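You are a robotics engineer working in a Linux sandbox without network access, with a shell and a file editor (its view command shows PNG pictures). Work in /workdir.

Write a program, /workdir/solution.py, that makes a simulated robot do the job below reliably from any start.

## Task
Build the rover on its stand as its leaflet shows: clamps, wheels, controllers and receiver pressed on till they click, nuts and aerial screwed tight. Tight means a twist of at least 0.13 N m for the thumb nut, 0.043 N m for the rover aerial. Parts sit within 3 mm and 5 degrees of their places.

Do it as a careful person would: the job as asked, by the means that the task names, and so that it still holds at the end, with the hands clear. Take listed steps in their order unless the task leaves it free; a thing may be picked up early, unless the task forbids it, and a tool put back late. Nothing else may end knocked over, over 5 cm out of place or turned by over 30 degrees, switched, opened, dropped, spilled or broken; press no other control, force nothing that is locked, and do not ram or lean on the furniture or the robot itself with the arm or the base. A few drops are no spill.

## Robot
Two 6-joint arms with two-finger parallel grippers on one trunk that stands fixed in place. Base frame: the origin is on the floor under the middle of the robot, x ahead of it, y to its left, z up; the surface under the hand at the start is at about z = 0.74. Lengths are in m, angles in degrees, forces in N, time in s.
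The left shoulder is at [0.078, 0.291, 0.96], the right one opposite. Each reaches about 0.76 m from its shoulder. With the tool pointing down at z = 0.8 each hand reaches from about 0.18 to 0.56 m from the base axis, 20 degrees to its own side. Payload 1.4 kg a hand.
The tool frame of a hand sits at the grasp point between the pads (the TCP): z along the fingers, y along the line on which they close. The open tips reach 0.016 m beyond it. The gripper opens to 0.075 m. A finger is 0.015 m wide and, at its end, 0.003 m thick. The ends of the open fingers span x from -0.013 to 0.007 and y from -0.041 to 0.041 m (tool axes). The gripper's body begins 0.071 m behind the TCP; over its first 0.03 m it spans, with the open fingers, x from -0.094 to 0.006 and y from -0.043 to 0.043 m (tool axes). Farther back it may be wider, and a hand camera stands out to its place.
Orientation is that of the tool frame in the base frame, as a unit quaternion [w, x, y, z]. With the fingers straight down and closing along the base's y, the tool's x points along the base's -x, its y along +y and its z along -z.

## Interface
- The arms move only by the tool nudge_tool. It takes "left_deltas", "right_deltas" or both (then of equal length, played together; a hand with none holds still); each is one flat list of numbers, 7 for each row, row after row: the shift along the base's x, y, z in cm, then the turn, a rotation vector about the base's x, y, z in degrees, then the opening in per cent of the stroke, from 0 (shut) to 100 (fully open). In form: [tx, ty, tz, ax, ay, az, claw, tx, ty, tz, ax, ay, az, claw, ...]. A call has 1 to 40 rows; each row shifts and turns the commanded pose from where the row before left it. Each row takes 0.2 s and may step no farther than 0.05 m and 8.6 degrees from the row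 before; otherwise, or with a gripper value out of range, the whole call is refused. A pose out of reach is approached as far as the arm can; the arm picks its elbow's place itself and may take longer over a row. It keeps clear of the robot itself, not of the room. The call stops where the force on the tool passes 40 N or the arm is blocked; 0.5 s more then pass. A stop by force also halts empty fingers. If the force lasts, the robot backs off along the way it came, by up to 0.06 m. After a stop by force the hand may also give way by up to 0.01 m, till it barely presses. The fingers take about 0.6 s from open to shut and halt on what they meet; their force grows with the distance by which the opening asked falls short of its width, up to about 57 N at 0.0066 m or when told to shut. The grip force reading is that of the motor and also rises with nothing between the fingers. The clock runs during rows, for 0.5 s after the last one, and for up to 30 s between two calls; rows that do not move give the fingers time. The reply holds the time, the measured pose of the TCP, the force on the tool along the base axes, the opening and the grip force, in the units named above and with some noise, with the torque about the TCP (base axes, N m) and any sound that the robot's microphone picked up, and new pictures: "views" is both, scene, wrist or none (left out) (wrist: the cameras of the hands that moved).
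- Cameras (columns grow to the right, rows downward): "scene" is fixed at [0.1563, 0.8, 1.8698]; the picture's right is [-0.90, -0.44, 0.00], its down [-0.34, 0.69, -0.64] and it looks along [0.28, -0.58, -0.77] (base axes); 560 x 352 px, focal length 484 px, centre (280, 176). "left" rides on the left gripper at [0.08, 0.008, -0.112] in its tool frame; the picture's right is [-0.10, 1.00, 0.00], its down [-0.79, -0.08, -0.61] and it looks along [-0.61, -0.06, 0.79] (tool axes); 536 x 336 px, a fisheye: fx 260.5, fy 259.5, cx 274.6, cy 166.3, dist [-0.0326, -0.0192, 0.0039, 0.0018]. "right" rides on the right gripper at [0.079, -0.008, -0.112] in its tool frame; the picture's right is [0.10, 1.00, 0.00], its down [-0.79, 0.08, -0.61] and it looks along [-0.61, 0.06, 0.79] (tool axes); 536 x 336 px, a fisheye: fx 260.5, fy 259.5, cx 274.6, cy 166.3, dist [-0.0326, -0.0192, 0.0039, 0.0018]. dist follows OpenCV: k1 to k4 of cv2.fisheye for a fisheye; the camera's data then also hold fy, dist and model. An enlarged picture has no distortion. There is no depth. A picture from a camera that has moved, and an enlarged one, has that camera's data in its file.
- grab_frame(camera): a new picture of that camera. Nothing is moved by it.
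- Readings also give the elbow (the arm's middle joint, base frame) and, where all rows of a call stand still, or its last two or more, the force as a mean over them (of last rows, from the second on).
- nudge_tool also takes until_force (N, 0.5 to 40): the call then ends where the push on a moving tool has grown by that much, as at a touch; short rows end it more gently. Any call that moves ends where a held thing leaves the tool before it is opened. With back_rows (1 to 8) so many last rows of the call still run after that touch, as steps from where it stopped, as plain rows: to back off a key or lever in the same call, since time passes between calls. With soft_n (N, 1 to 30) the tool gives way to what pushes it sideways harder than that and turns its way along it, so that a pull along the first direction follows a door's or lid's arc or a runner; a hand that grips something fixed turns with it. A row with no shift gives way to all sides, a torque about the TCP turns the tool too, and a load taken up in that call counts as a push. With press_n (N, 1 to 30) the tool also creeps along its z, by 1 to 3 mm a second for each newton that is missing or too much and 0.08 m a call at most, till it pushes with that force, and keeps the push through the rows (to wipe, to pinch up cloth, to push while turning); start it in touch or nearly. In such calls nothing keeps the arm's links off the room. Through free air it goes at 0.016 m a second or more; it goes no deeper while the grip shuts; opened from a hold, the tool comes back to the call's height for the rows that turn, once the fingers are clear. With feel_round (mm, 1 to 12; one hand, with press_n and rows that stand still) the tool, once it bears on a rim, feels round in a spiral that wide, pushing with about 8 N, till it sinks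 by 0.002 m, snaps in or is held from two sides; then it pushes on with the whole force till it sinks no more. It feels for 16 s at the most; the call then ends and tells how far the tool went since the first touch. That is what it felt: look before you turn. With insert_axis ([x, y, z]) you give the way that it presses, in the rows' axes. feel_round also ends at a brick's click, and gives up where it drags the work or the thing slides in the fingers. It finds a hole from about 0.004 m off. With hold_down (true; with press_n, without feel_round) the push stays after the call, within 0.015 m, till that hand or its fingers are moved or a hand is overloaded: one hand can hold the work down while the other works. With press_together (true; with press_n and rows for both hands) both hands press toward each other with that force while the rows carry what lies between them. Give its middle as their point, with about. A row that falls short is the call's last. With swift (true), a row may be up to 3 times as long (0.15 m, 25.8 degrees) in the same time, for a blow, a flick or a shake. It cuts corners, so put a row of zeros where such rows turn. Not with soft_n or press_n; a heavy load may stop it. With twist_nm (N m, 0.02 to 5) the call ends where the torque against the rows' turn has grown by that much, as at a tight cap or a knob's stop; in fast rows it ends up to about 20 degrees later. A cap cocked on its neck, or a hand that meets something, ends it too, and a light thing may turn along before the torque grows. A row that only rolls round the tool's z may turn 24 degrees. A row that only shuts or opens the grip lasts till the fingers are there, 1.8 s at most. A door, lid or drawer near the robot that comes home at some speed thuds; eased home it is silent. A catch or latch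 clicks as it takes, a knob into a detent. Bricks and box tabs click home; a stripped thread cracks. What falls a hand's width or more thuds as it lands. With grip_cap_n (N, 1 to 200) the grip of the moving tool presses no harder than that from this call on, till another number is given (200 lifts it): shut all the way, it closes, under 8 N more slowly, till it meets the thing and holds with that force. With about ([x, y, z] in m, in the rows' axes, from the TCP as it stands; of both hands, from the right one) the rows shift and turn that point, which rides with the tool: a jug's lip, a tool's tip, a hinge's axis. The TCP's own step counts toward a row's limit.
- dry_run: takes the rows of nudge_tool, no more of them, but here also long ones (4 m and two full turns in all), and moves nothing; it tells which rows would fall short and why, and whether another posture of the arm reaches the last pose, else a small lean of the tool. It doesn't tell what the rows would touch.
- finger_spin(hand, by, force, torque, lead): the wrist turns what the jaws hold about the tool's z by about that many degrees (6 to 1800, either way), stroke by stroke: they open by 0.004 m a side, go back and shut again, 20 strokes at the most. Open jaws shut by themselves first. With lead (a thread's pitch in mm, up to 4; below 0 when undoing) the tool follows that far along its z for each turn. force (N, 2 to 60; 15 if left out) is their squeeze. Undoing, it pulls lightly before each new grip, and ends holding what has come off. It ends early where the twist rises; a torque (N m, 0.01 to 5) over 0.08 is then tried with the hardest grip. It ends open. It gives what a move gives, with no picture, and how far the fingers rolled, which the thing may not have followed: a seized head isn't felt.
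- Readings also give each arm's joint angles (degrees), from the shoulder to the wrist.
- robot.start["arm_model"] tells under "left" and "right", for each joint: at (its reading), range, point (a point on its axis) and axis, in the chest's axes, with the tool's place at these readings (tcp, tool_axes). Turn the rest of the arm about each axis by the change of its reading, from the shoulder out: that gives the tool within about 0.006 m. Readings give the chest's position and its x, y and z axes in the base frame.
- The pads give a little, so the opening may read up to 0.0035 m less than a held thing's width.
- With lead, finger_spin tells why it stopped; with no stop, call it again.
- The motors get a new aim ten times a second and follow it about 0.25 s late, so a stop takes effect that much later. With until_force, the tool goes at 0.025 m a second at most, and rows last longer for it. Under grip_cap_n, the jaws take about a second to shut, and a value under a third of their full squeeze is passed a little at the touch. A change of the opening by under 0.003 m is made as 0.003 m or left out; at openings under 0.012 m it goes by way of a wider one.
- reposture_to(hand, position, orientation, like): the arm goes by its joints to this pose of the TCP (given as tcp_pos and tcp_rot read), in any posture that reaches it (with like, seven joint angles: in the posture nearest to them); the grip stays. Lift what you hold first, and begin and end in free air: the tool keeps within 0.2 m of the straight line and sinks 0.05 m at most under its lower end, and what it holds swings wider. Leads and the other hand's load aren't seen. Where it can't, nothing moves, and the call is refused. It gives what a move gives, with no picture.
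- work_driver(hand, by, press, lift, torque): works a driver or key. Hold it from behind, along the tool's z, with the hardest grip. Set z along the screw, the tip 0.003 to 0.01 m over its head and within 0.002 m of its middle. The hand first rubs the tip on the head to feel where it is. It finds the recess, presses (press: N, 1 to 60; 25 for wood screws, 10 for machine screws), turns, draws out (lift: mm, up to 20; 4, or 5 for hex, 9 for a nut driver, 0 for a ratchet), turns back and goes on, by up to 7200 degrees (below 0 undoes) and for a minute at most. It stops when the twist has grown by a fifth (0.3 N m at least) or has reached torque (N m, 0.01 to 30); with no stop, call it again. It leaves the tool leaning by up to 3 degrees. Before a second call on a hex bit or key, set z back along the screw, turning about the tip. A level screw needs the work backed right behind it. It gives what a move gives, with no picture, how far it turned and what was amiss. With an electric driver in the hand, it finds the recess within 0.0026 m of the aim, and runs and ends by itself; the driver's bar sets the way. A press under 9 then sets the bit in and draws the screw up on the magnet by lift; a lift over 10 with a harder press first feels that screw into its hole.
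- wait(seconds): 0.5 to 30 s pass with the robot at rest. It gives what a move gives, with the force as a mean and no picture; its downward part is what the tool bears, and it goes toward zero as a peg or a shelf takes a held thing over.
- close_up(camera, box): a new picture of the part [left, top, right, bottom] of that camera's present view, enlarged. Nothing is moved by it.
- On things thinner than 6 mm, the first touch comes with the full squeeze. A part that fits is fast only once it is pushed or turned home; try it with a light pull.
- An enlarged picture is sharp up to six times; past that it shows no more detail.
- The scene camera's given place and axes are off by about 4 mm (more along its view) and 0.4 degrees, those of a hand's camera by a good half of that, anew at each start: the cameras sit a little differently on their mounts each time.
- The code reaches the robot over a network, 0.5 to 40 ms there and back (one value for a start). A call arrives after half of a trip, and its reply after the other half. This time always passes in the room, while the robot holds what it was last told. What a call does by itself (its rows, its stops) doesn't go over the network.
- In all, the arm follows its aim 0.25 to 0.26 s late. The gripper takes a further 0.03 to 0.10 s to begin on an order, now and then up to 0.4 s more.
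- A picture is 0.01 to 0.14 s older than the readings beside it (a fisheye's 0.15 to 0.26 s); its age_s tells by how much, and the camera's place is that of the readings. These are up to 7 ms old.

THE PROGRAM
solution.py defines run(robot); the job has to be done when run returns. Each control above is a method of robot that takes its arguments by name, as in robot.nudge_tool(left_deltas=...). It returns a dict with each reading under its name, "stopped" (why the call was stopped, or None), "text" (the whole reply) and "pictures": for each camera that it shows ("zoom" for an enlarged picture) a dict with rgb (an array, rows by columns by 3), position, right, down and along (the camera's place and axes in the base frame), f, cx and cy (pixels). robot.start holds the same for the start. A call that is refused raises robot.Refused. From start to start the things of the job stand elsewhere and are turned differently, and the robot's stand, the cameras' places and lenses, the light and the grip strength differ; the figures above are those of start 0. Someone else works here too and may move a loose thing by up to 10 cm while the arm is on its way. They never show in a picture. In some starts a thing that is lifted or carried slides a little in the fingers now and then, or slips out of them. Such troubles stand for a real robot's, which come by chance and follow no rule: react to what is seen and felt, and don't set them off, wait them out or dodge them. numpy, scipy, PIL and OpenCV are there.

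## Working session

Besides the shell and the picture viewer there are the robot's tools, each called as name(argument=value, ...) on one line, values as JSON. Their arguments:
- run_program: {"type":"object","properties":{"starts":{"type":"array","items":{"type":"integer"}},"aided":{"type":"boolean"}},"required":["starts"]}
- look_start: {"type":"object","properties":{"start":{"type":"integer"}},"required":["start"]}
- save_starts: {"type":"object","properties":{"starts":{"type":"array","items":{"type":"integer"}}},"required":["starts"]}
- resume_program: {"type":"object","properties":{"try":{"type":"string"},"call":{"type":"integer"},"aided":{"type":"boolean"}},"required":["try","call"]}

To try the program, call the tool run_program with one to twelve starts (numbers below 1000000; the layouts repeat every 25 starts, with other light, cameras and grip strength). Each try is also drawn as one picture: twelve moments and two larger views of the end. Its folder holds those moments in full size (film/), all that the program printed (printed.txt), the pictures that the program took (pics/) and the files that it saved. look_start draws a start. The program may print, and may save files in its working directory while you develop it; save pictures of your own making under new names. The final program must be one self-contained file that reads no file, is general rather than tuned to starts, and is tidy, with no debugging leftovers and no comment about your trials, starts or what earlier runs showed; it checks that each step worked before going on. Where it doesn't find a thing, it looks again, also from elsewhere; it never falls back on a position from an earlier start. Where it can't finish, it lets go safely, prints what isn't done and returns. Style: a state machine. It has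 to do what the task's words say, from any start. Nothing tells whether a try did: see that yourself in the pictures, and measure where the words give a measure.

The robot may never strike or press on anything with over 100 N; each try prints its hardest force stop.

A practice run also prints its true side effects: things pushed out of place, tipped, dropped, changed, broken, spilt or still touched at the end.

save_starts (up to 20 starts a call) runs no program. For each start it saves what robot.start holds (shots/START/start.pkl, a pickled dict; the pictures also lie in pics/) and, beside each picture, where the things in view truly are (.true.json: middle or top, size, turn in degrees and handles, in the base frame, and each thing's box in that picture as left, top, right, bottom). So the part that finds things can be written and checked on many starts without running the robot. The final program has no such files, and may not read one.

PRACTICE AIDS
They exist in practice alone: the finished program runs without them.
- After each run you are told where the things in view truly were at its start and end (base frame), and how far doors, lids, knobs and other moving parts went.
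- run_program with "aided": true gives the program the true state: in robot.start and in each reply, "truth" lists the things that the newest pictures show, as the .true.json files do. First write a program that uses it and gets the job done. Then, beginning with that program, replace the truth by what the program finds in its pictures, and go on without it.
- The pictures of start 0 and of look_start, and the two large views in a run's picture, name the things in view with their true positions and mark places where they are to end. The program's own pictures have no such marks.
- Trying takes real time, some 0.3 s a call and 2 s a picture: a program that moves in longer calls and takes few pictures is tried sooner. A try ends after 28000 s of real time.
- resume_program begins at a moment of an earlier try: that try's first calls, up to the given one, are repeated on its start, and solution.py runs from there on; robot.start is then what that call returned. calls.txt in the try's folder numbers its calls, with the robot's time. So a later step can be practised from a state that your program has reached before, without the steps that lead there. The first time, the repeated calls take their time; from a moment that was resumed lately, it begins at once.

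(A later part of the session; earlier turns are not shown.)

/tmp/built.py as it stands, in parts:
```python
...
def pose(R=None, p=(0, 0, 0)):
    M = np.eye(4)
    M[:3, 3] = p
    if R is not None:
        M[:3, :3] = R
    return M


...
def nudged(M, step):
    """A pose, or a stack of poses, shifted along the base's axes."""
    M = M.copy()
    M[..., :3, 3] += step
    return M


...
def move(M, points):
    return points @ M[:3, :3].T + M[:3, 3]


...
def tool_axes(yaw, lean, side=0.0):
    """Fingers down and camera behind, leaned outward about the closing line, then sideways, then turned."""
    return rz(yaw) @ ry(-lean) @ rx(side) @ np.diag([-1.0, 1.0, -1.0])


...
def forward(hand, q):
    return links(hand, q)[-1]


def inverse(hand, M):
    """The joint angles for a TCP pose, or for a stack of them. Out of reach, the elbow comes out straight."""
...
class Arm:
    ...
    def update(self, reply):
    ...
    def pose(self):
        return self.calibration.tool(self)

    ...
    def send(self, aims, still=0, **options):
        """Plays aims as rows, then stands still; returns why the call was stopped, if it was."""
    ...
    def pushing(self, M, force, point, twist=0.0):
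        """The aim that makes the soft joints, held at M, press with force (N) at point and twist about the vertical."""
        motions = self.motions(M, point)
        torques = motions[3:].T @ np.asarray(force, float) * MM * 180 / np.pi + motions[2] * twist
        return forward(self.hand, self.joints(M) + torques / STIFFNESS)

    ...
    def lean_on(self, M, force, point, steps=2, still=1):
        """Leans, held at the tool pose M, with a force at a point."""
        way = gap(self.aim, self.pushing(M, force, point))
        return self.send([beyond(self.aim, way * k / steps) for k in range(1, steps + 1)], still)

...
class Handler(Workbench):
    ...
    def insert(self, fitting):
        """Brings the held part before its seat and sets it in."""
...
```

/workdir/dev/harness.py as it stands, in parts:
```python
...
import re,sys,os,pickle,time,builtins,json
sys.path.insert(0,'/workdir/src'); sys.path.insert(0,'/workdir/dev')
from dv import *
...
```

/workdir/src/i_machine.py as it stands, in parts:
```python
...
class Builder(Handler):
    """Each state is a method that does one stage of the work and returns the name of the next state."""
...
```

View /tmp/a.png

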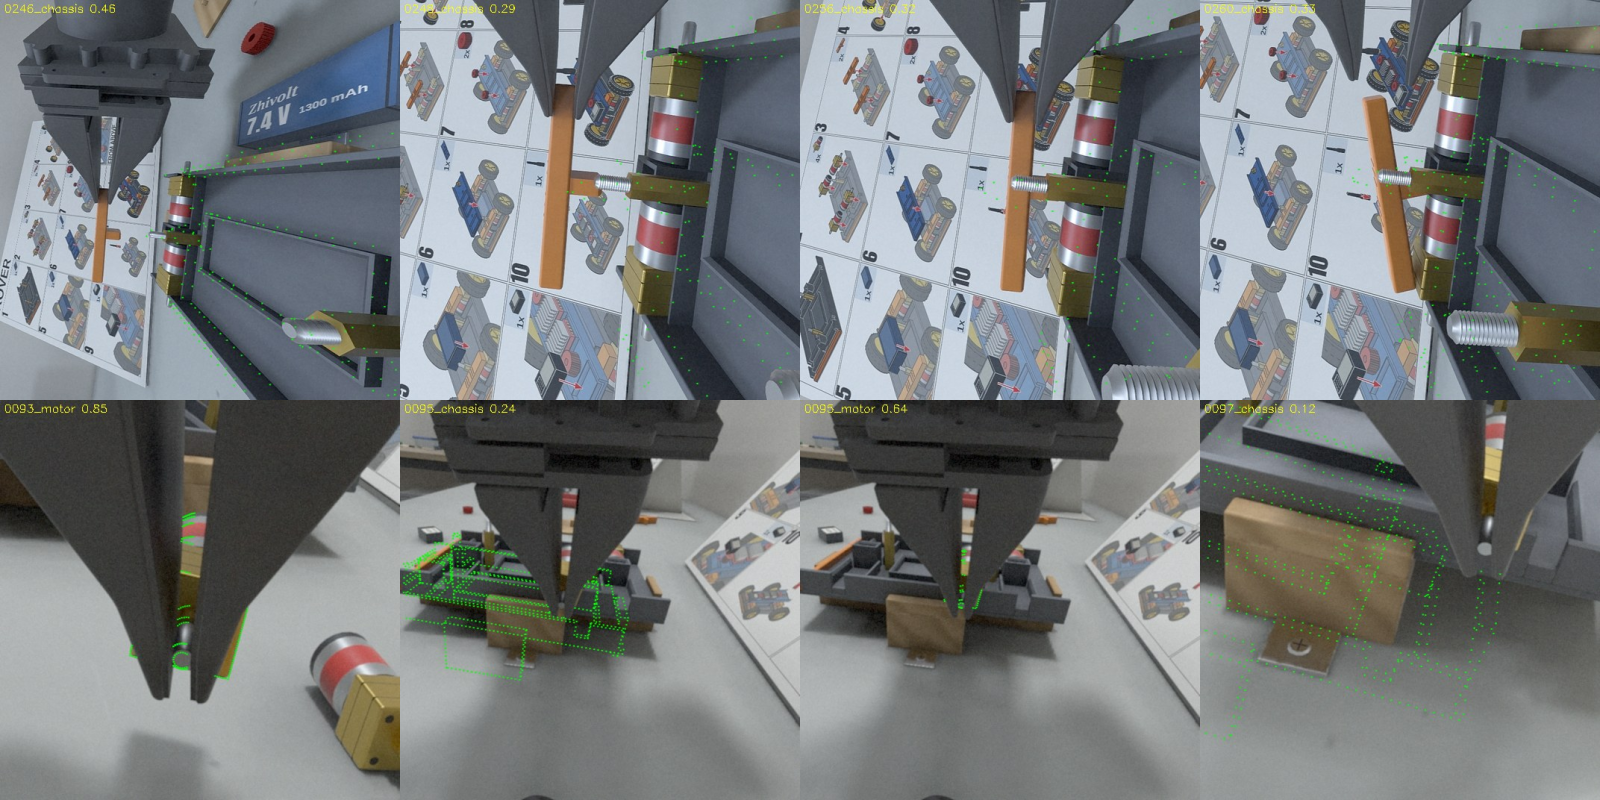

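```bash
cd /workdir; cat > /tmp/q5.py <<'E'
import re,glob,numpy as np
rows=[]
for n in range(10):
    st='';seat=''
    for l in open(f'/workdir/runs/020_start{n}/log.txt'):
        m=re.search(r'STATE (\w+) (\w+) (\w+)',l)
        if m: st,seat=m[1],m[3]
        m=re.match(r'\[(\d+) .*see chassis found ([\d.]+) sure \S+ surprise ([\d.]+) moved \[(.*)\]',l)
        if m: rows.append((n,int(m[1]),st,seat,float(m[2]),float(m[3]),np.linalg.norm(np.array(m[4].split(),float)[3:])))
for key in sorted({r[2:4] for r in rows}):
    R=[r for r in rows if r[2:4]==key]; f=np.array([r[4] for r in R]); mv=np.array([r[6] for r in R])
    print(key,len(R),'found pct',np.percentile(f,[5,25,50,90]).round(2),'<.5:',(f<.5).sum(),'moved',np.percentile(mv[f>=.5],[50,90,99]).round(1))
print([(r[0],r[1],r[3][0],r[4],round(r[6],1)) for r in rows if r[4]<.5])
E
python /tmp/q5.py; sed -n '/^def cast/,$p' src/c_vision.py
```

```text
('calibrate', 'None') 159 found pct [0.62 0.71 0.74 0.78] <.5: 4 moved [ 1.5  9.7 27.5]
('check', 'clamp') 27 found pct [0.43 0.58 0.7  0.74] <.5: 2 moved [1.  1.8 3.3]
('check', 'motor') 39 found pct [0.56 0.65 0.73 0.84] <.5: 1 moved [0.9 2.3 4.1]
('check', 'wheel') 4 found pct [0.56 0.57 0.59 0.61] <.5: 0 moved [0.6 1.  1.1]
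('fasten', 'clamp') 14 found pct [0.65 0.67 0.74 0.78] <.5: 0 moved [1.  3.4 5.3]
('fasten', 'motor') 2 found pct [0.73 0.74 0.76 0.78] <.5: 0 moved [0.9 1.1 1.1]
('fasten', 'wheel') 3 found pct [0.68 0.7  0.71 0.73] <.5: 0 moved [0.5 0.9 0.9]
('fit', 'clamp') 56 found pct [0.49 0.6  0.68 0.8 ] <.5: 3 moved [1.3 2.6 4.5]
('fit', 'motor') 194 found pct [0.54 0.68 0.74 0.84] <.5: 10 moved [1.  2.6 4.3]
('fit', 'wheel') 3 found pct [0.59 0.65 0.72 0.83] <.5: 0 moved [2.  2.5 2.6]
[(2, 25, 'N', 0.21, np.float64(2.4)), (2, 27, 'N', 0.15, np.float64(4.3)), (2, 303, 'm', 0.49, np.float64(0.7)), (3, 108, 'm', 0.49, np.float64(1.1)), (4, 95, 'm', 0.24, np.float64(4.0)), (4, 97, 'm', 0.12, np.float64(0.8)), (4, 123, 'm', 0.25, np.float64(2.5)), (4, 125, 'm', 0.28, np.float64(0.3)), (4, 326, 'c', 0.39, np.float64(1.0)), (5, 166, 'm', 0.39, np.float64(4.9)), (5, 188, 'm', 0.36, np.float64(4.4)), (6, 17, 'N', 0.4, np.float64(37.1)), (6, 77, 'm', 0.44, np.float64(5.2)), (7, 35, 'N', 0.46, np.float64(21.0)), (7, 70, 'm', 0.22, np.float64(0.4)), (7, 72, 'm', 0.26, np.float64(3.9)), (7, 246, 'c', 0.46, np.float64(6.2)), (7, 248, 'c', 0.29, np.float64(1.6)), (7, 256, 'c', 0.32, np.float64(1.5)), (7, 260, 'c', 0.33, np.float64(4.1))]
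def cast(bodies, rays):
    """Depth, normal and paint where camera rays (z = 1) first meet bodies: (solids, pose in the camera)."""
    depth, normal, paint = np.full(len(rays), 9.0), np.zeros((len(rays), 3)), np.full(len(rays), '', 'U8')
    unit = rays / np.linalg.norm(rays, axis=1)[:, None]
    for solids, M in bodies:
        eye, local = inv(M)[:3, 3], rays @ M[:3, :3]
        for s in solids:
            c = move(M, s.centre)
            near = np.nonzero(c @ c - (unit @ c) ** 2 < s.radius ** 2)[0]
            if len(near):
                slope = local[near] @ s.normals.T
                t = (s.offsets - s.normals @ eye) / np.where(np.abs(slope) < 1e-12, 1e-12, slope)
                enter = np.where(slope < 0, t, -np.inf)
                face, first = enter.argmax(1), enter.max(1)
                hit = (first < np.where(slope >= 0, t, np.inf).min(1)) & (first > 0) & (first < depth[near] - 1e-6)
                k = near[hit]
                depth[k], normal[k], paint[k] = first[hit], s.normals[face[hit]] @ M[:3, :3].T, s.paint
    return depth, normal, paint


def across(view, M, points, tangents):
    """The pixels of edge points and the unit normals of their edges in the picture."""
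    uv = view.pixel(move(M, points))
    along = view.pixel(move(M, points + 1e-4 * tangents)) - uv
    return uv, along[:, ::-1] * (1, -1) / (np.linalg.norm(along, axis=1)[:, None] + 1e-12)


def outline(view, solids, M, others=(), count=500):
    """Points on the model's visible edges and the edges' directions, in the model's frame."""
    eye = inv(M)[:3, 3]
    ends = []
    for s in solids:
        if s.seen:
            front = s.normals @ eye > s.offsets
            one, two = front[s.edges[:, 2]], front[s.edges[:, 3]]
            ends.append(s.corners[s.edges[(one != two) | (one & s.sharp), :2]])
    A, B = np.vstack(ends).transpose(1, 0, 2)
    length = np.clip(np.linalg.norm(view.pixel(move(M, B)) - view.pixel(move(M, A)), axis=1), 1e-6, 1000)
    total = np.cumsum(length)
    marks = np.arange(0.5, total[-1], max(3.0, total[-1] / (3 * count)))
    e = np.searchsorted(total, marks)
    points = B[e] + ((total[e] - marks) / length[e])[:, None] * (A - B)[e]
    tangents = (B - A)[e] / np.linalg.norm((B - A)[e], axis=1)[:, None]
    uv, normal = across(view, M, points, tangents)
    z = move(M, points)[:, 2]
    keep = view.inside(uv) & (z > 0.02)
    points, tangents, uv, normal, z = points[keep], tangents[keep], uv[keep], normal[keep], z[keep]
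    hits = cast([(solids, M), *others], view.ray(np.vstack([uv, uv - normal, uv + normal])))
    depth, facing, paint = (a.reshape((3, len(points)) + a.shape[1:]) for a in hits)
    differ = ((np.abs(depth[1] - depth[2]) > 12 * z / view.f) | ((facing[1] * facing[2]).sum(1) < 0.85)
              | (paint[1] != paint[2]))
    keep = (depth[0] > z - 0.2 * MM) & differ & (paint[1:] != 'finger').all(0)
    return points[keep], tangents[keep]


def patches(view, solids, M, others=(), count=150):
    """Points spread over the model's visible painted faces (in its frame), and the number of their paint."""
    uv = view.pixel(move(M, np.vstack([s.corners for s in solids])))
    low, high = np.clip(uv.min(0), 0, view.size), np.clip(uv.max(0), 0, view.size)
    step = max(np.sqrt(np.prod(high - low) / (2.5 * count)), 1.0)
    grid = np.stack(np.meshgrid(*[np.arange(a, b + 1, step) for a, b in zip(low, high)]), -1).reshape(-1, 2)
    rays = view.ray(grid)
    depth, _, paint = cast([(solids, M)], rays)
    keep = np.isin(paint, PAINTS) & (depth < cast(others, rays)[0])
    return move(inv(M), rays[keep] * depth[keep, None]), np.array([PAINTS.index(p) for p in paint[keep]], int)


def paint_match(view, solids, M, others=()):
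    """How well the picture has the model's paints where the model is (0 to 1); small patches count extra."""
    points, paint = patches(view, solids, M, others, 400)
    if len(points) < 5:
        return 0.0
    u, v = np.clip(np.round(view.pixel(move(M, points))), 0, view.size - 1).astype(int).T
    return float(np.average(view.paints()[paint, v, u], weights=np.bincount(paint)[paint] ** -0.6))


def find_edges(view, uv, normal, reach):
    """The offset along each normal to the likeliest edge within reach (pixels), and that edge's strength."""
    steps = np.arange(-np.ceil(reach) - 2, np.ceil(reach) + 2.5)
    along = normal[:, ::-1] * (1, -1)
    grid = (uv[:, None, None] + normal[:, None, None] * steps[:, None, None]
            + along[:, None, None] * np.arange(-3, 3.1, 1.5)[:, None])
    profile = cv2.remap(view.tone, grid.reshape(len(uv), -1, 2).astype(np.float32), None, cv2.INTER_LINEAR,
                        borderMode=cv2.BORDER_REPLICATE).reshape(grid.shape[:3] + (3,)).mean(2)
    g = np.linalg.norm(profile[:, 2:] - profile[:, :-2], axis=2)
    peak = (g[:, 1:-1] >= g[:, :-2]) & (g[:, 1:-1] >= g[:, 2:])
    k = (peak * np.minimum(g[:, 1:-1], 1.5) * np.exp(-(steps[2:-2] / reach) ** 2)).argmax(1)
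    i = np.arange(len(uv))
    a, b, c = g[i, k], g[i, k + 1], g[i, k + 2]
    return steps[k + 2] + np.clip(0.5 * (a - c) / np.minimum(a - 2 * b + c, -1e-6), -1, 1), b * peak[i, k]


class Fit:
    """A model's pose in the camera, what the edges tell about it, and the share of them that was found."""

    def __init__(self, M, information=None, found=0.0, surprise=0.0):
        self.pose, self.information, self.found, self.surprise = M, information, found, surprise

    def merit(self):
        return self.found - 0.004 * self.surprise


def snap(view, solids, M, guess, covariance, others=(), reaches=(6, 5, 4, 3, 3, 2, 2)):
    """Pulls a model from the pose M onto the picture's edges, held by the guess and its covariance."""
    prior = np.linalg.inv(covariance)
    for i, reach in enumerate(reaches):
        if i in (0, len(reaches) - 3):
            points, tangents = outline(view, solids, M, others)
            if len(points) < 12:
                return Fit(M)
        uv, normal = across(view, M, points, tangents)
        offset, strength = find_edges(view, uv, normal, reach)
        p = move(M, points)
        slope = np.c_[normal, -(normal * p[:, :2]).sum(1) / p[:, 2]] @ M[:3, :3] * (view.f / p[:, 2:])
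        J = np.c_[np.cross(points, slope) * np.pi / 180, slope * MM]
        noise = np.hypot(0.4, 0.12 * MM * view.f / p[:, 2]) * np.sqrt(max(1.0, len(p) / 80))
        weight = np.minimum(strength / 0.6, 1) ** 2 / (1 + (2.5 * offset / reach) ** 2) ** 2 / noise ** 2
        information = J.T @ (J * weight[:, None])
        away = six_numbers(inv(guess) @ M)
        M = M @ small_pose(np.linalg.solve(information + prior, J.T @ (weight * offset) - prior @ away))
    close = np.abs(offset) < np.maximum(1.0, 0.25 * MM * view.f / p[:, 2])
    return Fit(M, information, float(np.mean(close & (strength > 0.25))), float(away @ prior @ away))


def slide(view, M, edges, faces, cell, reach):
    """The best shift (pixels) within reach of a model's edges and paints over the picture, and its score."""
    maps = view.maps(cell)
    uv, normal = across(view, M, *edges)
    direction = np.round(np.arctan2(normal[:, 1], normal[:, 0]) / np.pi * DIRECTIONS).astype(int) % DIRECTIONS
    layer = np.r_[direction, DIRECTIONS + faces[1]]
    weight = np.r_[np.full(len(uv), 1 / max(len(uv), 1)), np.full(len(faces[1]), 0.4 / max(len(faces[1]), 1))]
    u, v = np.round((np.vstack([uv, view.pixel(move(M, faces[0]))]) + 0.5) / cell - 0.5).astype(int).T
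    steps = np.arange(-int(reach / cell) - 1, int(reach / cell) + 2)
    rows = np.clip(v[:, None] + steps, 0, maps.shape[1] - 1)
    columns = np.clip(u[:, None] + steps, 0, maps.shape[2] - 1)
    score = np.tensordot(weight, maps[layer[:, None, None], rows[:, :, None], columns[:, None, :]], 1)
    score -= 0.04 * (steps[:, None] ** 2 + steps ** 2) / steps[-1] ** 2
    j, i = np.unravel_index(score.argmax(), score.shape)
    return np.array([steps[i], steps[j]]) * cell, score[j, i]


def locate(view, solids, guess, covariance, others=(), tries=60):
    """Finds a model near a guess of its pose in the camera: a wide search first, then the best finds are snapped."""
    edges = outline(view, solids, guess, others, 150)
    if len(edges[0]) < 12:
        return Fit(guess)
    faces = patches(view, solids, guess, others, 80)
    middle = edges[0].mean(0)
    draws = np.random.default_rng(0).multivariate_normal(np.zeros(6), covariance, tries, method='eigh')
    poses = [guess] + [guess @ small_pose(x) for x in draws]
    home = view.pixel(move(guess, middle))
    reach = 2.6 * np.std([view.pixel(move(M, middle)) - home for M in poses], axis=0).max() + 4
    cell = int(np.clip(reach / 14, 2, 6))

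    def centred(M, target):
        p = move(M, middle)
        return pose(None, view.ray(target) * p[2] - p) @ M

    finds = []
    for M in poses:
        step, score = slide(view, centred(M, home), edges, faces, cell, reach)
        finds.append((score, centred(M, home + step)))
    finds.sort(key=lambda f: -f[0])
    reaches = (3 * cell + 2, 2 * cell + 2, 2 * cell, 5, 4, 3, 3, 2, 2)
    best = max((snap(view, solids, M, guess, covariance, others, reaches) for _, M in finds[:5]), key=Fit.merit)
    return max([best, snap(view, solids, best.pose, guess, covariance, others)], key=Fit.merit)
```

```bash
cd /workdir; cat > solution.py <<'E'
import sys; sys.path.insert(0,'/workdir/dev')
from harness import *
from i_machine import *
def run(robot):
    job=Builder(robot); a=job.arms[1]; b=job.arms[0]
    def show(tag,r=None):
        r=r or a.reply
        print(tag,r['t'],'gap',np.round(gap(a.read,a.aim),1),'q3',a.q[2],r['stopped'],[l[:90] for l in r['text'].split('\n') if 'reach' in l])
    def rep(M):
        x,y,z,w=Rotation.from_matrix(M[:3,:3]).as_quat()
        try:
            r=robot.reposture_to(hand='right',position=[float(v) for v in M[:3,3]],orientation=[float(v) for v in (w,x,y,z)],like=[float(v) for v in np.insert(inverse('right',M),2,0)])
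            a.update(r); a.aim=M; show(' rep',r); return r
        except robot.Refused as e: print(' refused',e)
    def probe():
        M=a.aim; g=[]
        for d in (1,-1):
            a.send([nudged(M,d*np.array([0.01,0.01,0.01])),M],2); g.append(gap(a.read,a.aim))
        print('   probe',np.round(np.mean(g,0),1))
    P=pose(tool_axes(0,40),(0.6,-0.4,0.90))
    a.send([P],2); show('go'); probe()
    r=rep(P); print(r['text'][-300:]); probe()
    a.send([nudged(P,np.array([0.2,0,0]))],2); show('far')
    rep(forward('right',np.maximum(inverse('right',a.read),[-999,-999,30,-999,-999,-999]))); a.send([P],2); probe()
    # press on the table till blocked
    a.claw=0; Q=pose(tool_axes(0,45),(0.42,-0.55,0.77)); a.send([nudged(Q,UP*0.1),Q],2); show('low')
    for f in (5,10,15,20,25,30):
        aim=a.pushing(nudged(Q,-UP*0.015),-f*UP,move(nudged(Q,-UP*0.015),PAD)); way=gap(a.aim,aim)
        st=a.lean_on(nudged(Q,-UP*0.015),-f*UP,move(nudged(Q,-UP*0.015),PAD)); print(f,np.round(gap(a.read,aim),1),np.round(gap(Q,a.read),1),st)
        if st: break
    a.send([],2); show('after'); print(np.round(gap(Q,a.read),1))
    rep(a.read); print(np.round(gap(Q,a.read),1)); a.send([nudged(Q,UP*0.1)],2); probe()
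    b.send([nudged(b.aim,UP*0.02)],2); print('other',np.round(gap(b.read,b.aim),1))
    b.send([nudged(b.aim,-UP*0.02)],2); print('other',np.round(gap(b.read,b.aim),1))
E
```

```text
(no output)
```

run_program(starts=[0])

```text
start 0: the program ran to its end; ended at 33 s after 25 calls; force stops 0; side effects: none; picture: runs/022_start0/film.png
truly, at the start (base frame, m): gear motor middle [0.42, 0.017, 0.75], turned 115.0 degrees; gear motor middle [0.437, -0.166, 0.75], turned 77.0 degrees; gear motor middle [0.495, 0.072, 0.75], turned 111.0 degrees; gear motor middle [0.53, -0.283, 0.75], turned 72.0 degrees; rover battery middle [0.337, 0.133, 0.749], turned 116.0 degrees; rover deck middle [0.735, -0.522, 0.747], turned -112.0 degrees; rover wheel middle [0.557, 0.202, 0.772], turned 106.0 degrees; rover wheel middle [0.552, -0.353, 0.772], turned 105.0 degrees; rover wheel middle [0.564, 0.254, 0.772], turned 106.0 degrees; rover wheel middle [0.552, -0.405, 0.772], turned 105.0 degrees; motor clamp middle [0.69, 0.186, 0.753], turned 155.0 degrees; thumb nut middle [0.476, 0.163, 0.746], turned -152.0 degrees; motor clamp middle [0.687, -0.171, 0.748], turned -167.0 degrees; thumb nut middle [0.356, -0.375, 0.746], turned -65.0 degrees; motor controller middle [0.705, -0.297, 0.748], turned -41.0 degrees; motor controller middle [0.63, 0.076, 0.748], turned 177.0 degrees
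truly, at the end (base frame, m): gear motor middle [0.42, 0.017, 0.75], turned 115.0 degrees; gear motor middle [0.437, -0.166, 0.75], turned 77.0 degrees; gear motor middle [0.495, 0.072, 0.75], turned 111.0 degrees; gear motor middle [0.53, -0.283, 0.75], turned 72.0 degrees; rover battery middle [0.337, 0.133, 0.749], turned 116.0 degrees; rover deck middle [0.735, -0.522, 0.747], turned -112.0 degrees; rover wheel middle [0.557, 0.202, 0.772], turned 106.0 degrees; rover wheel middle [0.552, -0.353, 0.772], turned 105.0 degrees; rover wheel middle [0.564, 0.254, 0.772], turned 106.0 degrees; rover wheel middle [0.552, -0.405, 0.772], turned 105.0 degrees; motor clamp middle [0.69, 0.186, 0.753], turned 155.0 degrees; thumb nut middle [0.476, 0.163, 0.746], turned -152.0 degrees; motor clamp middle [0.687, -0.171, 0.748], turned -167.0 degrees; thumb nut middle [0.356, -0.375, 0.746], turned -65.0 degrees; motor controller middle [0.705, -0.297, 0.748], turned -41.0 degrees; motor controller middle [0.63, 0.076, 0.748], turned 177.0 degrees
go 2.4 gap [ 0.1 -0.2  0.1  1.6  2.2 -0.3] q3 77.8 None []
   probe [-0.1 -0.2  0.1  0.5  0.3  2.2]
 rep 5.8 gap [ 0.   0.4  0.  -0.1  1.5 -1.4] q3 77.9 None []
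[0.1, -0.6, 0.7]
right_torque: [-0.02, 0.01, 0.05]
right_grip_width: 0.075
right_finger_force: 0.1
right_joint angles: [-12.3, 38.2, 0.0, 77.9, 24.2, 82.0, -9.5]
right_elbow: [0.2389, -0.3391, 1.1669]
chest position: [-0.0, 0.0, 0.9599]
chest axes: [[1.0, 0.0, 0.0], [0.0, 1.0, 0.0], [0.0, 0.0, 1.0]]
   probe [ 0.   0.  -0.   0.1 -0.2  0.6]
far 10.0 gap [ -0.    0.2  -0.3 114.6  -0.6   1.4] q3 19.4 None ['right hand out of reach, approached as far as the arm can: row 3 (row 3: the arm is stretc']
 rep 10.9 gap [ 0.  -0.5  0.1  1.9  0.7  3.8] q3 31.1 None []
   probe [ 0.1 -0.2  0.   0.3 -0.8  1.6]
low 17.5 gap [ 0.3 -0.1  0.1  1.3  1.4 -4.4] q3 120.8 None []
5 [  1.7   3.2  -0.4 -11.8   8.  -23. ] [  1.2   1.8  -0.5  -8.9   4.4 -13.1] None
10 [  4.3   8.1  -0.8 -32.   22.5 -40.1] [  1.5   1.9  -0.7 -10.    3.9 -14.7] None
15 [  6.8  12.8  -1.2 -53.2  36.8 -55.1] [  1.8   2.3  -0.9 -11.1   4.5 -16.1] None
20 [  9.3  17.4  -1.3 -73.3  50.7 -66.2] [  2.2   2.8  -1.2 -14.    6.2 -18.7] None
25 [ 11.5  21.7  -1.4 -94.2  65.4 -72.1] [  2.8   3.6  -1.3 -16.7   7.5 -23.9] None
30 [  14.1   26.6   -1.5 -117.4   81.5  -79.6] [  2.9   3.9  -1.4 -17.5   7.8 -24.8] None
after 25.4 gap [  14.1   26.6   -1.5 -117.4   81.5  -79.6] q3 121.5 None []
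[  2.9   3.9  -1.4 -17.5   7.8 -24.8]
 rep 26.2 gap [  1.    2.8  -0.5  -9.3   4.  -12.3] q3 121.3 None []
[  1.9   1.1  -0.8  -8.2   3.8 -12.5]
   probe [-0.   0.1 -0.1  0.7  0.2  0. ]
other [ 0.1  0.2  0.1 -0.2  0.8 -0.9]
other [ 0.   0.   0.  -0.9  1.2 -2. ]
```

```bash
cd /workdir; cat runs/022_start0/printed.txt | cut -c1-250
```

```text
go 2.4 gap [ 0.1 -0.2  0.1  1.6  2.2 -0.3] q3 77.8 None []
   probe [-0.1 -0.2  0.1  0.5  0.3  2.2]
 rep 5.8 gap [ 0.   0.4  0.  -0.1  1.5 -1.4] q3 77.9 None []
[0.1, -0.6, 0.7]
right_torque: [-0.02, 0.01, 0.05]
right_grip_width: 0.075
right_finger_force: 0.1
right_joint angles: [-12.3, 38.2, 0.0, 77.9, 24.2, 82.0, -9.5]
right_elbow: [0.2389, -0.3391, 1.1669]
chest position: [-0.0, 0.0, 0.9599]
chest axes: [[1.0, 0.0, 0.0], [0.0, 1.0, 0.0], [0.0, 0.0, 1.0]]
   probe [ 0.   0.  -0.   0.1 -0.2  0.6]
far 10.0 gap [ -0.    0.2  -0.3 114.6  -0.6   1.4] q3 19.4 None ['right hand out of reach, approached as far as the arm can: row 3 (row 3: the arm is stretc']
 rep 10.9 gap [ 0.  -0.5  0.1  1.9  0.7  3.8] q3 31.1 None []
   probe [ 0.1 -0.2  0.   0.3 -0.8  1.6]
low 17.5 gap [ 0.3 -0.1  0.1  1.3  1.4 -4.4] q3 120.8 None []
5 [  1.7   3.2  -0.4 -11.8   8.  -23. ] [  1.2   1.8  -0.5  -8.9   4.4 -13.1] None
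10 [  4.3   8.1  -0.8 -32.   22.5 -40.1] [  1.5   1.9  -0.7 -10.    3.9 -14.7] None
15 [  6.8  12.8  -1.2 -53.2  36.8 -55.1] [  1.8   2.3  -0.9 -11.1   4.5 -16.1] None
20 [  9.3  17.4  -1.3 -73.3  50.7 -66.2] [  2.2   2.8  -1.2 -14.    6.2 -18.7] None
25 [ 11.5  21.7  -1.4 -94.2  65.4 -72.1] [  2.8   3.6  -1.3 -16.7   7.5 -23.9] None
30 [  14.1   26.6   -1.5 -117.4   81.5  -79.6] [  2.9   3.9  -1.4 -17.5   7.8 -24.8] None
after 25.4 gap [  14.1   26.6   -1.5 -117.4   81.5  -79.6] q3 121.5 None []
[  2.9   3.9  -1.4 -17.5   7.8 -24.8]
 rep 26.2 gap [  1.    2.8  -0.5  -9.3   4.  -12.3] q3 121.3 None []
[  1.9   1.1  -0.8  -8.2   3.8 -12.5]
   probe [-0.   0.1 -0.1  0.7  0.2  0. ]
other [ 0.1  0.2  0.1 -0.2  0.8 -0.9]
other [ 0.   0.   0.  -0.9  1.2 -2. ]
```

```bash
cd /workdir; grep -h -B3 -A1 'was blocked' runs/020_start{0,4}/log.txt runs/01[5-9]_start*/log.txt | grep -E 'press|blocked|--' | sed 's/ \+/ /g; s/; the commanded.*//; s/nudge_tool stopped: stopped//' | cut -c1-130 | head -60
```

```text
[324 492s] press [ 0. 0. -5.] [ 0.01 0.21 0.23 -0.26 -0.44 1.17] [-0.5 -0.1 5.3]
[325 493s] press [ 0. 0. -10.] [ 0.02 0.42 0.04 -0.63 -1.22 -1.1 ] [ 5.2 1.8 10.1]
[326 495s] !  in row 3 (right hand): the arm was blocked (hand on something outside)
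[326 495s] press [ 1.35 0.36 -14. ] [ 0.97 -1.84 0.4 6.78 2.14 5.22] [-1.4 -0.6 -1. ]
--
[338 509s] press [ 0. 0. -5.] [-0.31 0.81 -0.22 -1.19 -0.46 0.55] [4.3 1. 7.9]
[339 510s] press [ 0. 0. -10.] [-0.67 0.98 -0.5 -2.09 -1.94 -2.21] [-8.5 -2.2 12. ]
[340 512s] !  in row 3 (right hand): the arm was blocked (hand on something outside)
[340 512s] press [ 1.4 -0. -14. ] [ 0.51 -0.34 -0.05 1.47 1.8 4.88] [-3. -1.8 0.6]
--
[369 561s] press [ 0. 0. -23.] [ 0.24 0.64 -0.27 -1.99 1.7 -2.4 ] [-1.6 -0.2 22.5]
[370 562s] press [ 0. 0. -26.] [ 0.49 0.73 -0.08 -2.76 2.77 -3.39] [ 1.6 -1.5 24.6]
[371 563s] press [ 0.36 -0.63 -29. ] [ 0.64 1.2 -0.26 -3.77 3.01 -7.34] [-1.5 1.7 27.3]
[372 564s] !  in row 3 (left hand): the arm was blocked (hand on something outside)
[372 564s] press [ 0.62 -2.32 -32. ] [-0.83 0.4 -0.24 -1.09 -1.61 2.64] [0. 1.4 1.2]
--
[152 240s] press 4 [0.94 0.17 0.09 0.29 4.04 0.09] [0.99 3.21 0.81]
[153 242s] press 9 [ 0.59 0.14 0.12 -0.04 1.37 0.99] [-6.29 15.53 -0.69]
[154 244s] ! nudge_tool sound: None stopped: stopped in row 5 (left hand): the arm was blocked
[154 244s] press 14 [ 4.06 0.82 -0.05 -3.8 11.76 -1.08] [ 0.82 12.52 0.5 ]
--
[200 309s] press 9 [-0.02 0.23 0.35 -0.54 -1.36 0.3 ] [ 1.1 -9.3 -0.13]
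[201 311s] press 14 [ 0.31 0.22 0.38 -0.84 0.79 0.46] [ 3.63 -12.71 0.44]
[202 312s] press 19 [ 0.64 0.21 0.53 -1.33 3.3 0.63] [ 0.03 -18.45 0.05]
[203 314s] ! nudge_tool sound: None stopped: stopped in row 5 (right hand): the arm was blocked
[203 314s] press 24 [-3.2 1.03 1.33 -6.49 -4.81 -0.11] [ 5.46 -22.49 0.69]
--
[178 310s] !  in row 3 (left hand): the arm was blocked (hand on something outside)
[178 310s] TEXT stopped in row 3 (left hand): the arm was blocked (hand on something outside)
[178 310s] KEY stopped in row 3 (left hand) the arm was blocked (hand on something outside)
[178 310s] lean 15 lead 0.0 [-1.09 -1.34 -0.26 4.39 -4.18 5.38] [-0.4 0.8 0.3] stopped in row 3 (left hand): the arm was blocked (
--
[316 476s] press [ 0.09 20. 0. ] [ 0.72 -0.3 1.34 -2.74 9.38 4.66] [ -1.7 -16.5 1.1]
[317 478s] press [ 0.11 23. 0. ] [ 0.65 -0.8 1.43 -2.33 11.16 2.64] [ -0.2 -19.8 -0.4]
[318 479s] press [ 0.12 26. 0. ] [ 0.65 -0.33 1.59 -3.81 12.26 2.74] [-10.1 -24.8 3.8]
[319 480s] !  in row 3 (right hand): the arm was blocked (hand on something outside)
```

```bash
cd /workdir; cat > solution.py <<'E'
import sys; sys.path.insert(0,'/workdir/dev')
from harness import *
from i_machine import *
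def run(robot):
    job=Builder(robot); a=job.arms[1]
    def rep(M):
        x,y,z,w=Rotation.from_matrix(M[:3,:3]).as_quat()
        r=robot.reposture_to(hand='right',position=[float(v) for v in M[:3,3]],orientation=[float(v) for v in (w,x,y,z)],like=[float(v) for v in np.insert(inverse('right',M),2,0)])
        a.update(r); a.aim=M
    def trial(tag,yaw,lean,xy,steps,still):
        a.claw=0; Q=pose(tool_axes(yaw,lean),(*xy,0.775)); a.send([nudged(Q,UP*0.1),Q],2)
        a.send([nudged(Q,-UP*0.025)],2); M=a.pose; print(tag,np.round(M[:3,3],3),np.round(a.q))
        for f in (5,10,14,18,22,26,30):
            aim=a.pushing(M,-f*UP,move(M,PAD)); t0=a.reply['t']
            st=a.lean_on(M,-f*UP,move(M,PAD),steps,still); g=gap(a.read,aim)
            print('  ',f,'lag',round(np.linalg.norm(g[:3]),1),np.round(g[3:]),'dq',np.round(inverse('right',aim)-a.q),'dt',round(a.reply['t']-t0,1),'F',np.round(a.force),(st or '')[:60],'reach' in a.reply['text'])
            if st: break
        rep(a.read); a.send([nudged(Q,UP*0.1)],2)
    trial('far',-25,45,(0.62,-0.60),2,1)
    trial('far nostill',-25,45,(0.62,-0.60),2,0)
    trial('far one',-25,45,(0.62,-0.60),1,0)
    trial('near',-35,45,(0.42,-0.55),2,1)
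    trial('near skew',0,45,(0.42,-0.55),2,1)
E
grep -A4 '^323 ' runs/020_start0/calls.txt
```

```text
323 491.0 s nudge_tool
324 492.1 s nudge_tool
325 493.3 s nudge_tool
326 494.9 s nudge_tool
327 496.7 s nudge_tool
```

run_program(starts=[1])

```text
start 1: the program ran to its end; ended at 48 s after 37 calls; force stops 2, the hardest at 40 N; side effects: none; picture: runs/023_start1/film.png
truly, at the start (base frame, m): gear motor middle [0.467, 0.073, 0.75], turned 119.0 degrees; gear motor middle [0.53, -0.193, 0.75], turned 94.0 degrees; gear motor middle [0.583, 0.169, 0.75], turned 126.0 degrees; gear motor middle [0.686, -0.209, 0.75], turned 80.0 degrees; rover battery middle [0.449, -0.057, 0.749], turned 16.0 degrees; rover deck middle [0.64, -0.509, 0.747], turned 143.0 degrees; rover wheel middle [0.54, 0.243, 0.772], turned 113.0 degrees; rover wheel middle [0.53, -0.311, 0.772], turned 115.0 degrees; rover wheel middle [0.54, 0.295, 0.772], turned 113.0 degrees; rover wheel middle [0.538, -0.362, 0.772], turned 115.0 degrees; motor clamp middle [0.743, 0.216, 0.748], turned -43.0 degrees; thumb nut middle [0.425, 0.236, 0.746], turned 87.0 degrees; motor clamp middle [0.436, -0.195, 0.748], turned -36.0 degrees; thumb nut middle [0.611, -0.23, 0.746], turned 81.0 degrees; motor controller middle [0.53, -0.122, 0.748], turned 26.0 degrees; motor controller middle [0.353, -0.164, 0.748], turned 24.0 degrees
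truly, at the end (base frame, m): gear motor middle [0.467, 0.073, 0.75], turned 119.0 degrees; gear motor middle [0.53, -0.193, 0.75], turned 94.0 degrees; gear motor middle [0.583, 0.169, 0.75], turned 126.0 degrees; gear motor middle [0.686, -0.209, 0.75], turned 80.0 degrees; rover battery middle [0.449, -0.057, 0.749], turned 16.0 degrees; rover deck middle [0.64, -0.509, 0.747], turned 143.0 degrees; rover wheel middle [0.54, 0.243, 0.772], turned 113.0 degrees; rover wheel middle [0.53, -0.311, 0.772], turned 115.0 degrees; rover wheel middle [0.54, 0.295, 0.772], turned 113.0 degrees; rover wheel middle [0.538, -0.362, 0.772], turned 115.0 degrees; motor clamp middle [0.743, 0.216, 0.748], turned -43.0 degrees; thumb nut middle [0.425, 0.236, 0.746], turned 87.0 degrees; motor clamp middle [0.436, -0.195, 0.748], turned -36.0 degrees; thumb nut middle [0.611, -0.23, 0.746], turned 81.0 degrees; motor controller middle [0.53, -0.122, 0.748], turned 26.0 degrees; motor controller middle [0.353, -0.164, 0.748], turned 24.0 degrees
far [ 0.62 -0.6   0.76] [-28.  68.  59.   8.  87.  -2.]
   5 lag 7.2 [-26.  14. -38.] dq [0. 2. 2. 3. 0. 0.] dt 1.2 F [ 2. -2.  4.]  False
   10 lag 16.5 [-61.  32. -80.] dq [0. 4. 3. 9. 0. 0.] dt 1.6 F [0. 1. 0.] stopped in row 3 (right hand): the arm was blocked (hand on  False
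far nostill [ 0.62 -0.6   0.76] [-29.  68.  59.   7.  87.  -3.]
   5 lag 7.6 [-27.  14. -39.] dq [ 0.  2.  1.  4.  0. -0.] dt 1.0 F [-2. -0.  5.]  False
   10 lag 16.9 [-63.  33. -82.] dq [-0.  5.  3. 10.  0. -0.] dt 1.4 F [-1.  0.  0.] stopped in row 2 (right hand): the arm was blocked (hand on  False
far one [ 0.62 -0.6   0.76] [-29.  68.  58.   7.  87.  -3.]
   5 lag 7.7 [-27.  15. -40.] dq [-0.  2.  1.  4. -0. -0.] dt 0.8 F [ 1. -2.  5.]  False
   10 lag 15.5 [-56.  32. -76.] dq [ 0.  5.  2.  9.  0. -0.] dt 0.9 F [ 7. -4.  7.]  False
   14 lag 23.3 [ -88.   48. -108.] dq [-0.  7.  3. 13.  0. -0.] dt 1.2 F [-2.  1.  1.] stopped in row 1 (right hand): the arm was blocked (hand on  False
near [ 0.42 -0.55  0.76] [-35.  35. 128. -30.  90.   0.]
   5 lag 6.6 [-23.  15. -24.] dq [-0.  2.  1.  4.  0.  0.] dt 1.1 F [1. 1. 4.]  False
   10 lag 13.1 [-47.  32. -45.] dq [ 0.  3.  2.  8.  0. -0.] dt 1.1 F [ 1. -1. 10.]  False
   14 lag 17.9 [-67.  46. -58.] dq [-0.  4.  3. 11.  0. -0.] dt 1.1 F [-0.  0. 15.]  False
   18 lag 26.2 [-97.  65. -79.] dq [-0.  6.  4. 17.  0. -0.] dt 1.6 F [ 0. -1. -0.] stopped in row 3 (right hand): the arm was blocked (hand on  False
near skew [ 0.42 -0.55  0.76] [-42.  37. 121. -14.  62. -33.]
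   5 lag 5.4 [-20.  13. -20.] dq [0. 2. 1. 3. 1. 0.] dt 1.1 F [-1. -1.  5.]  False
   10 lag 11.1 [-39.  27. -38.] dq [0. 3. 2. 6. 2. 0.] dt 1.1 F [-0.  1. 10.]  False
   14 lag 15.2 [-56.  38. -50.] dq [ 0.  4.  3.  8.  3. -0.] dt 1.1 F [ 0.  0. 14.]  False
   18 lag 19.4 [-73.  50. -60.] dq [ 0.  5.  3. 10.  5. -0.] dt 1.2 F [ 3. -2. 15.]  False
   22 lag 23.8 [-91.  61. -68.] dq [-0.  6.  4. 13.  6. -0.] dt 1.1 F [ 0. -0. 20.]  False
   26 lag 31.6 [-119.   80.  -86.] dq [ 0.  8.  5. 18.  8. -0.] dt 1.6 F [-0. -0.  2.] stopped in row 3 (right hand): the arm was blocked (hand on  False
```

```bash
cd /workdir; cat runs/023_start1/printed.txt | cut -c1-250
```

```text
far [ 0.62 -0.6   0.76] [-28.  68.  59.   8.  87.  -2.]
   5 lag 7.2 [-26.  14. -38.] dq [0. 2. 2. 3. 0. 0.] dt 1.2 F [ 2. -2.  4.]  False
   10 lag 16.5 [-61.  32. -80.] dq [0. 4. 3. 9. 0. 0.] dt 1.6 F [0. 1. 0.] stopped in row 3 (right hand): the arm was blocked (hand on  False
far nostill [ 0.62 -0.6   0.76] [-29.  68.  59.   7.  87.  -3.]
   5 lag 7.6 [-27.  14. -39.] dq [ 0.  2.  1.  4.  0. -0.] dt 1.0 F [-2. -0.  5.]  False
   10 lag 16.9 [-63.  33. -82.] dq [-0.  5.  3. 10.  0. -0.] dt 1.4 F [-1.  0.  0.] stopped in row 2 (right hand): the arm was blocked (hand on  False
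far one [ 0.62 -0.6   0.76] [-29.  68.  58.   7.  87.  -3.]
   5 lag 7.7 [-27.  15. -40.] dq [-0.  2.  1.  4. -0. -0.] dt 0.8 F [ 1. -2.  5.]  False
   10 lag 15.5 [-56.  32. -76.] dq [ 0.  5.  2.  9.  0. -0.] dt 0.9 F [ 7. -4.  7.]  False
   14 lag 23.3 [ -88.   48. -108.] dq [-0.  7.  3. 13.  0. -0.] dt 1.2 F [-2.  1.  1.] stopped in row 1 (right hand): the arm was blocked (hand on  False
near [ 0.42 -0.55  0.76] [-35.  35. 128. -30.  90.   0.]
   5 lag 6.6 [-23.  15. -24.] dq [-0.  2.  1.  4.  0.  0.] dt 1.1 F [1. 1. 4.]  False
   10 lag 13.1 [-47.  32. -45.] dq [ 0.  3.  2.  8.  0. -0.] dt 1.1 F [ 1. -1. 10.]  False
   14 lag 17.9 [-67.  46. -58.] dq [-0.  4.  3. 11.  0. -0.] dt 1.1 F [-0.  0. 15.]  False
   18 lag 26.2 [-97.  65. -79.] dq [-0.  6.  4. 17.  0. -0.] dt 1.6 F [ 0. -1. -0.] stopped in row 3 (right hand): the arm was blocked (hand on  False
near skew [ 0.42 -0.55  0.76] [-42.  37. 121. -14.  62. -33.]
   5 lag 5.4 [-20.  13. -20.] dq [0. 2. 1. 3. 1. 0.] dt 1.1 F [-1. -1.  5.]  False
   10 lag 11.1 [-39.  27. -38.] dq [0. 3. 2. 6. 2. 0.] dt 1.1 F [-0.  1. 10.]  False
   14 lag 15.2 [-56.  38. -50.] dq [ 0.  4.  3.  8.  3. -0.] dt 1.1 F [ 0.  0. 14.]  False
   18 lag 19.4 [-73.  50. -60.] dq [ 0.  5.  3. 10.  5. -0.] dt 1.2 F [ 3. -2. 15.]  False
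   22 lag 23.8 [-91.  61. -68.] dq [-0.  6.  4. 13.  6. -0.] dt 1.1 F [ 0. -0. 20.]  False
   26 lag 31.6 [-119.   80.  -86.] dq [ 0.  8.  5. 18.  8. -0.] dt 1.6 F [-0. -0.  2.] stopped in row 3 (right hand): the arm was blocked (hand on  False
```

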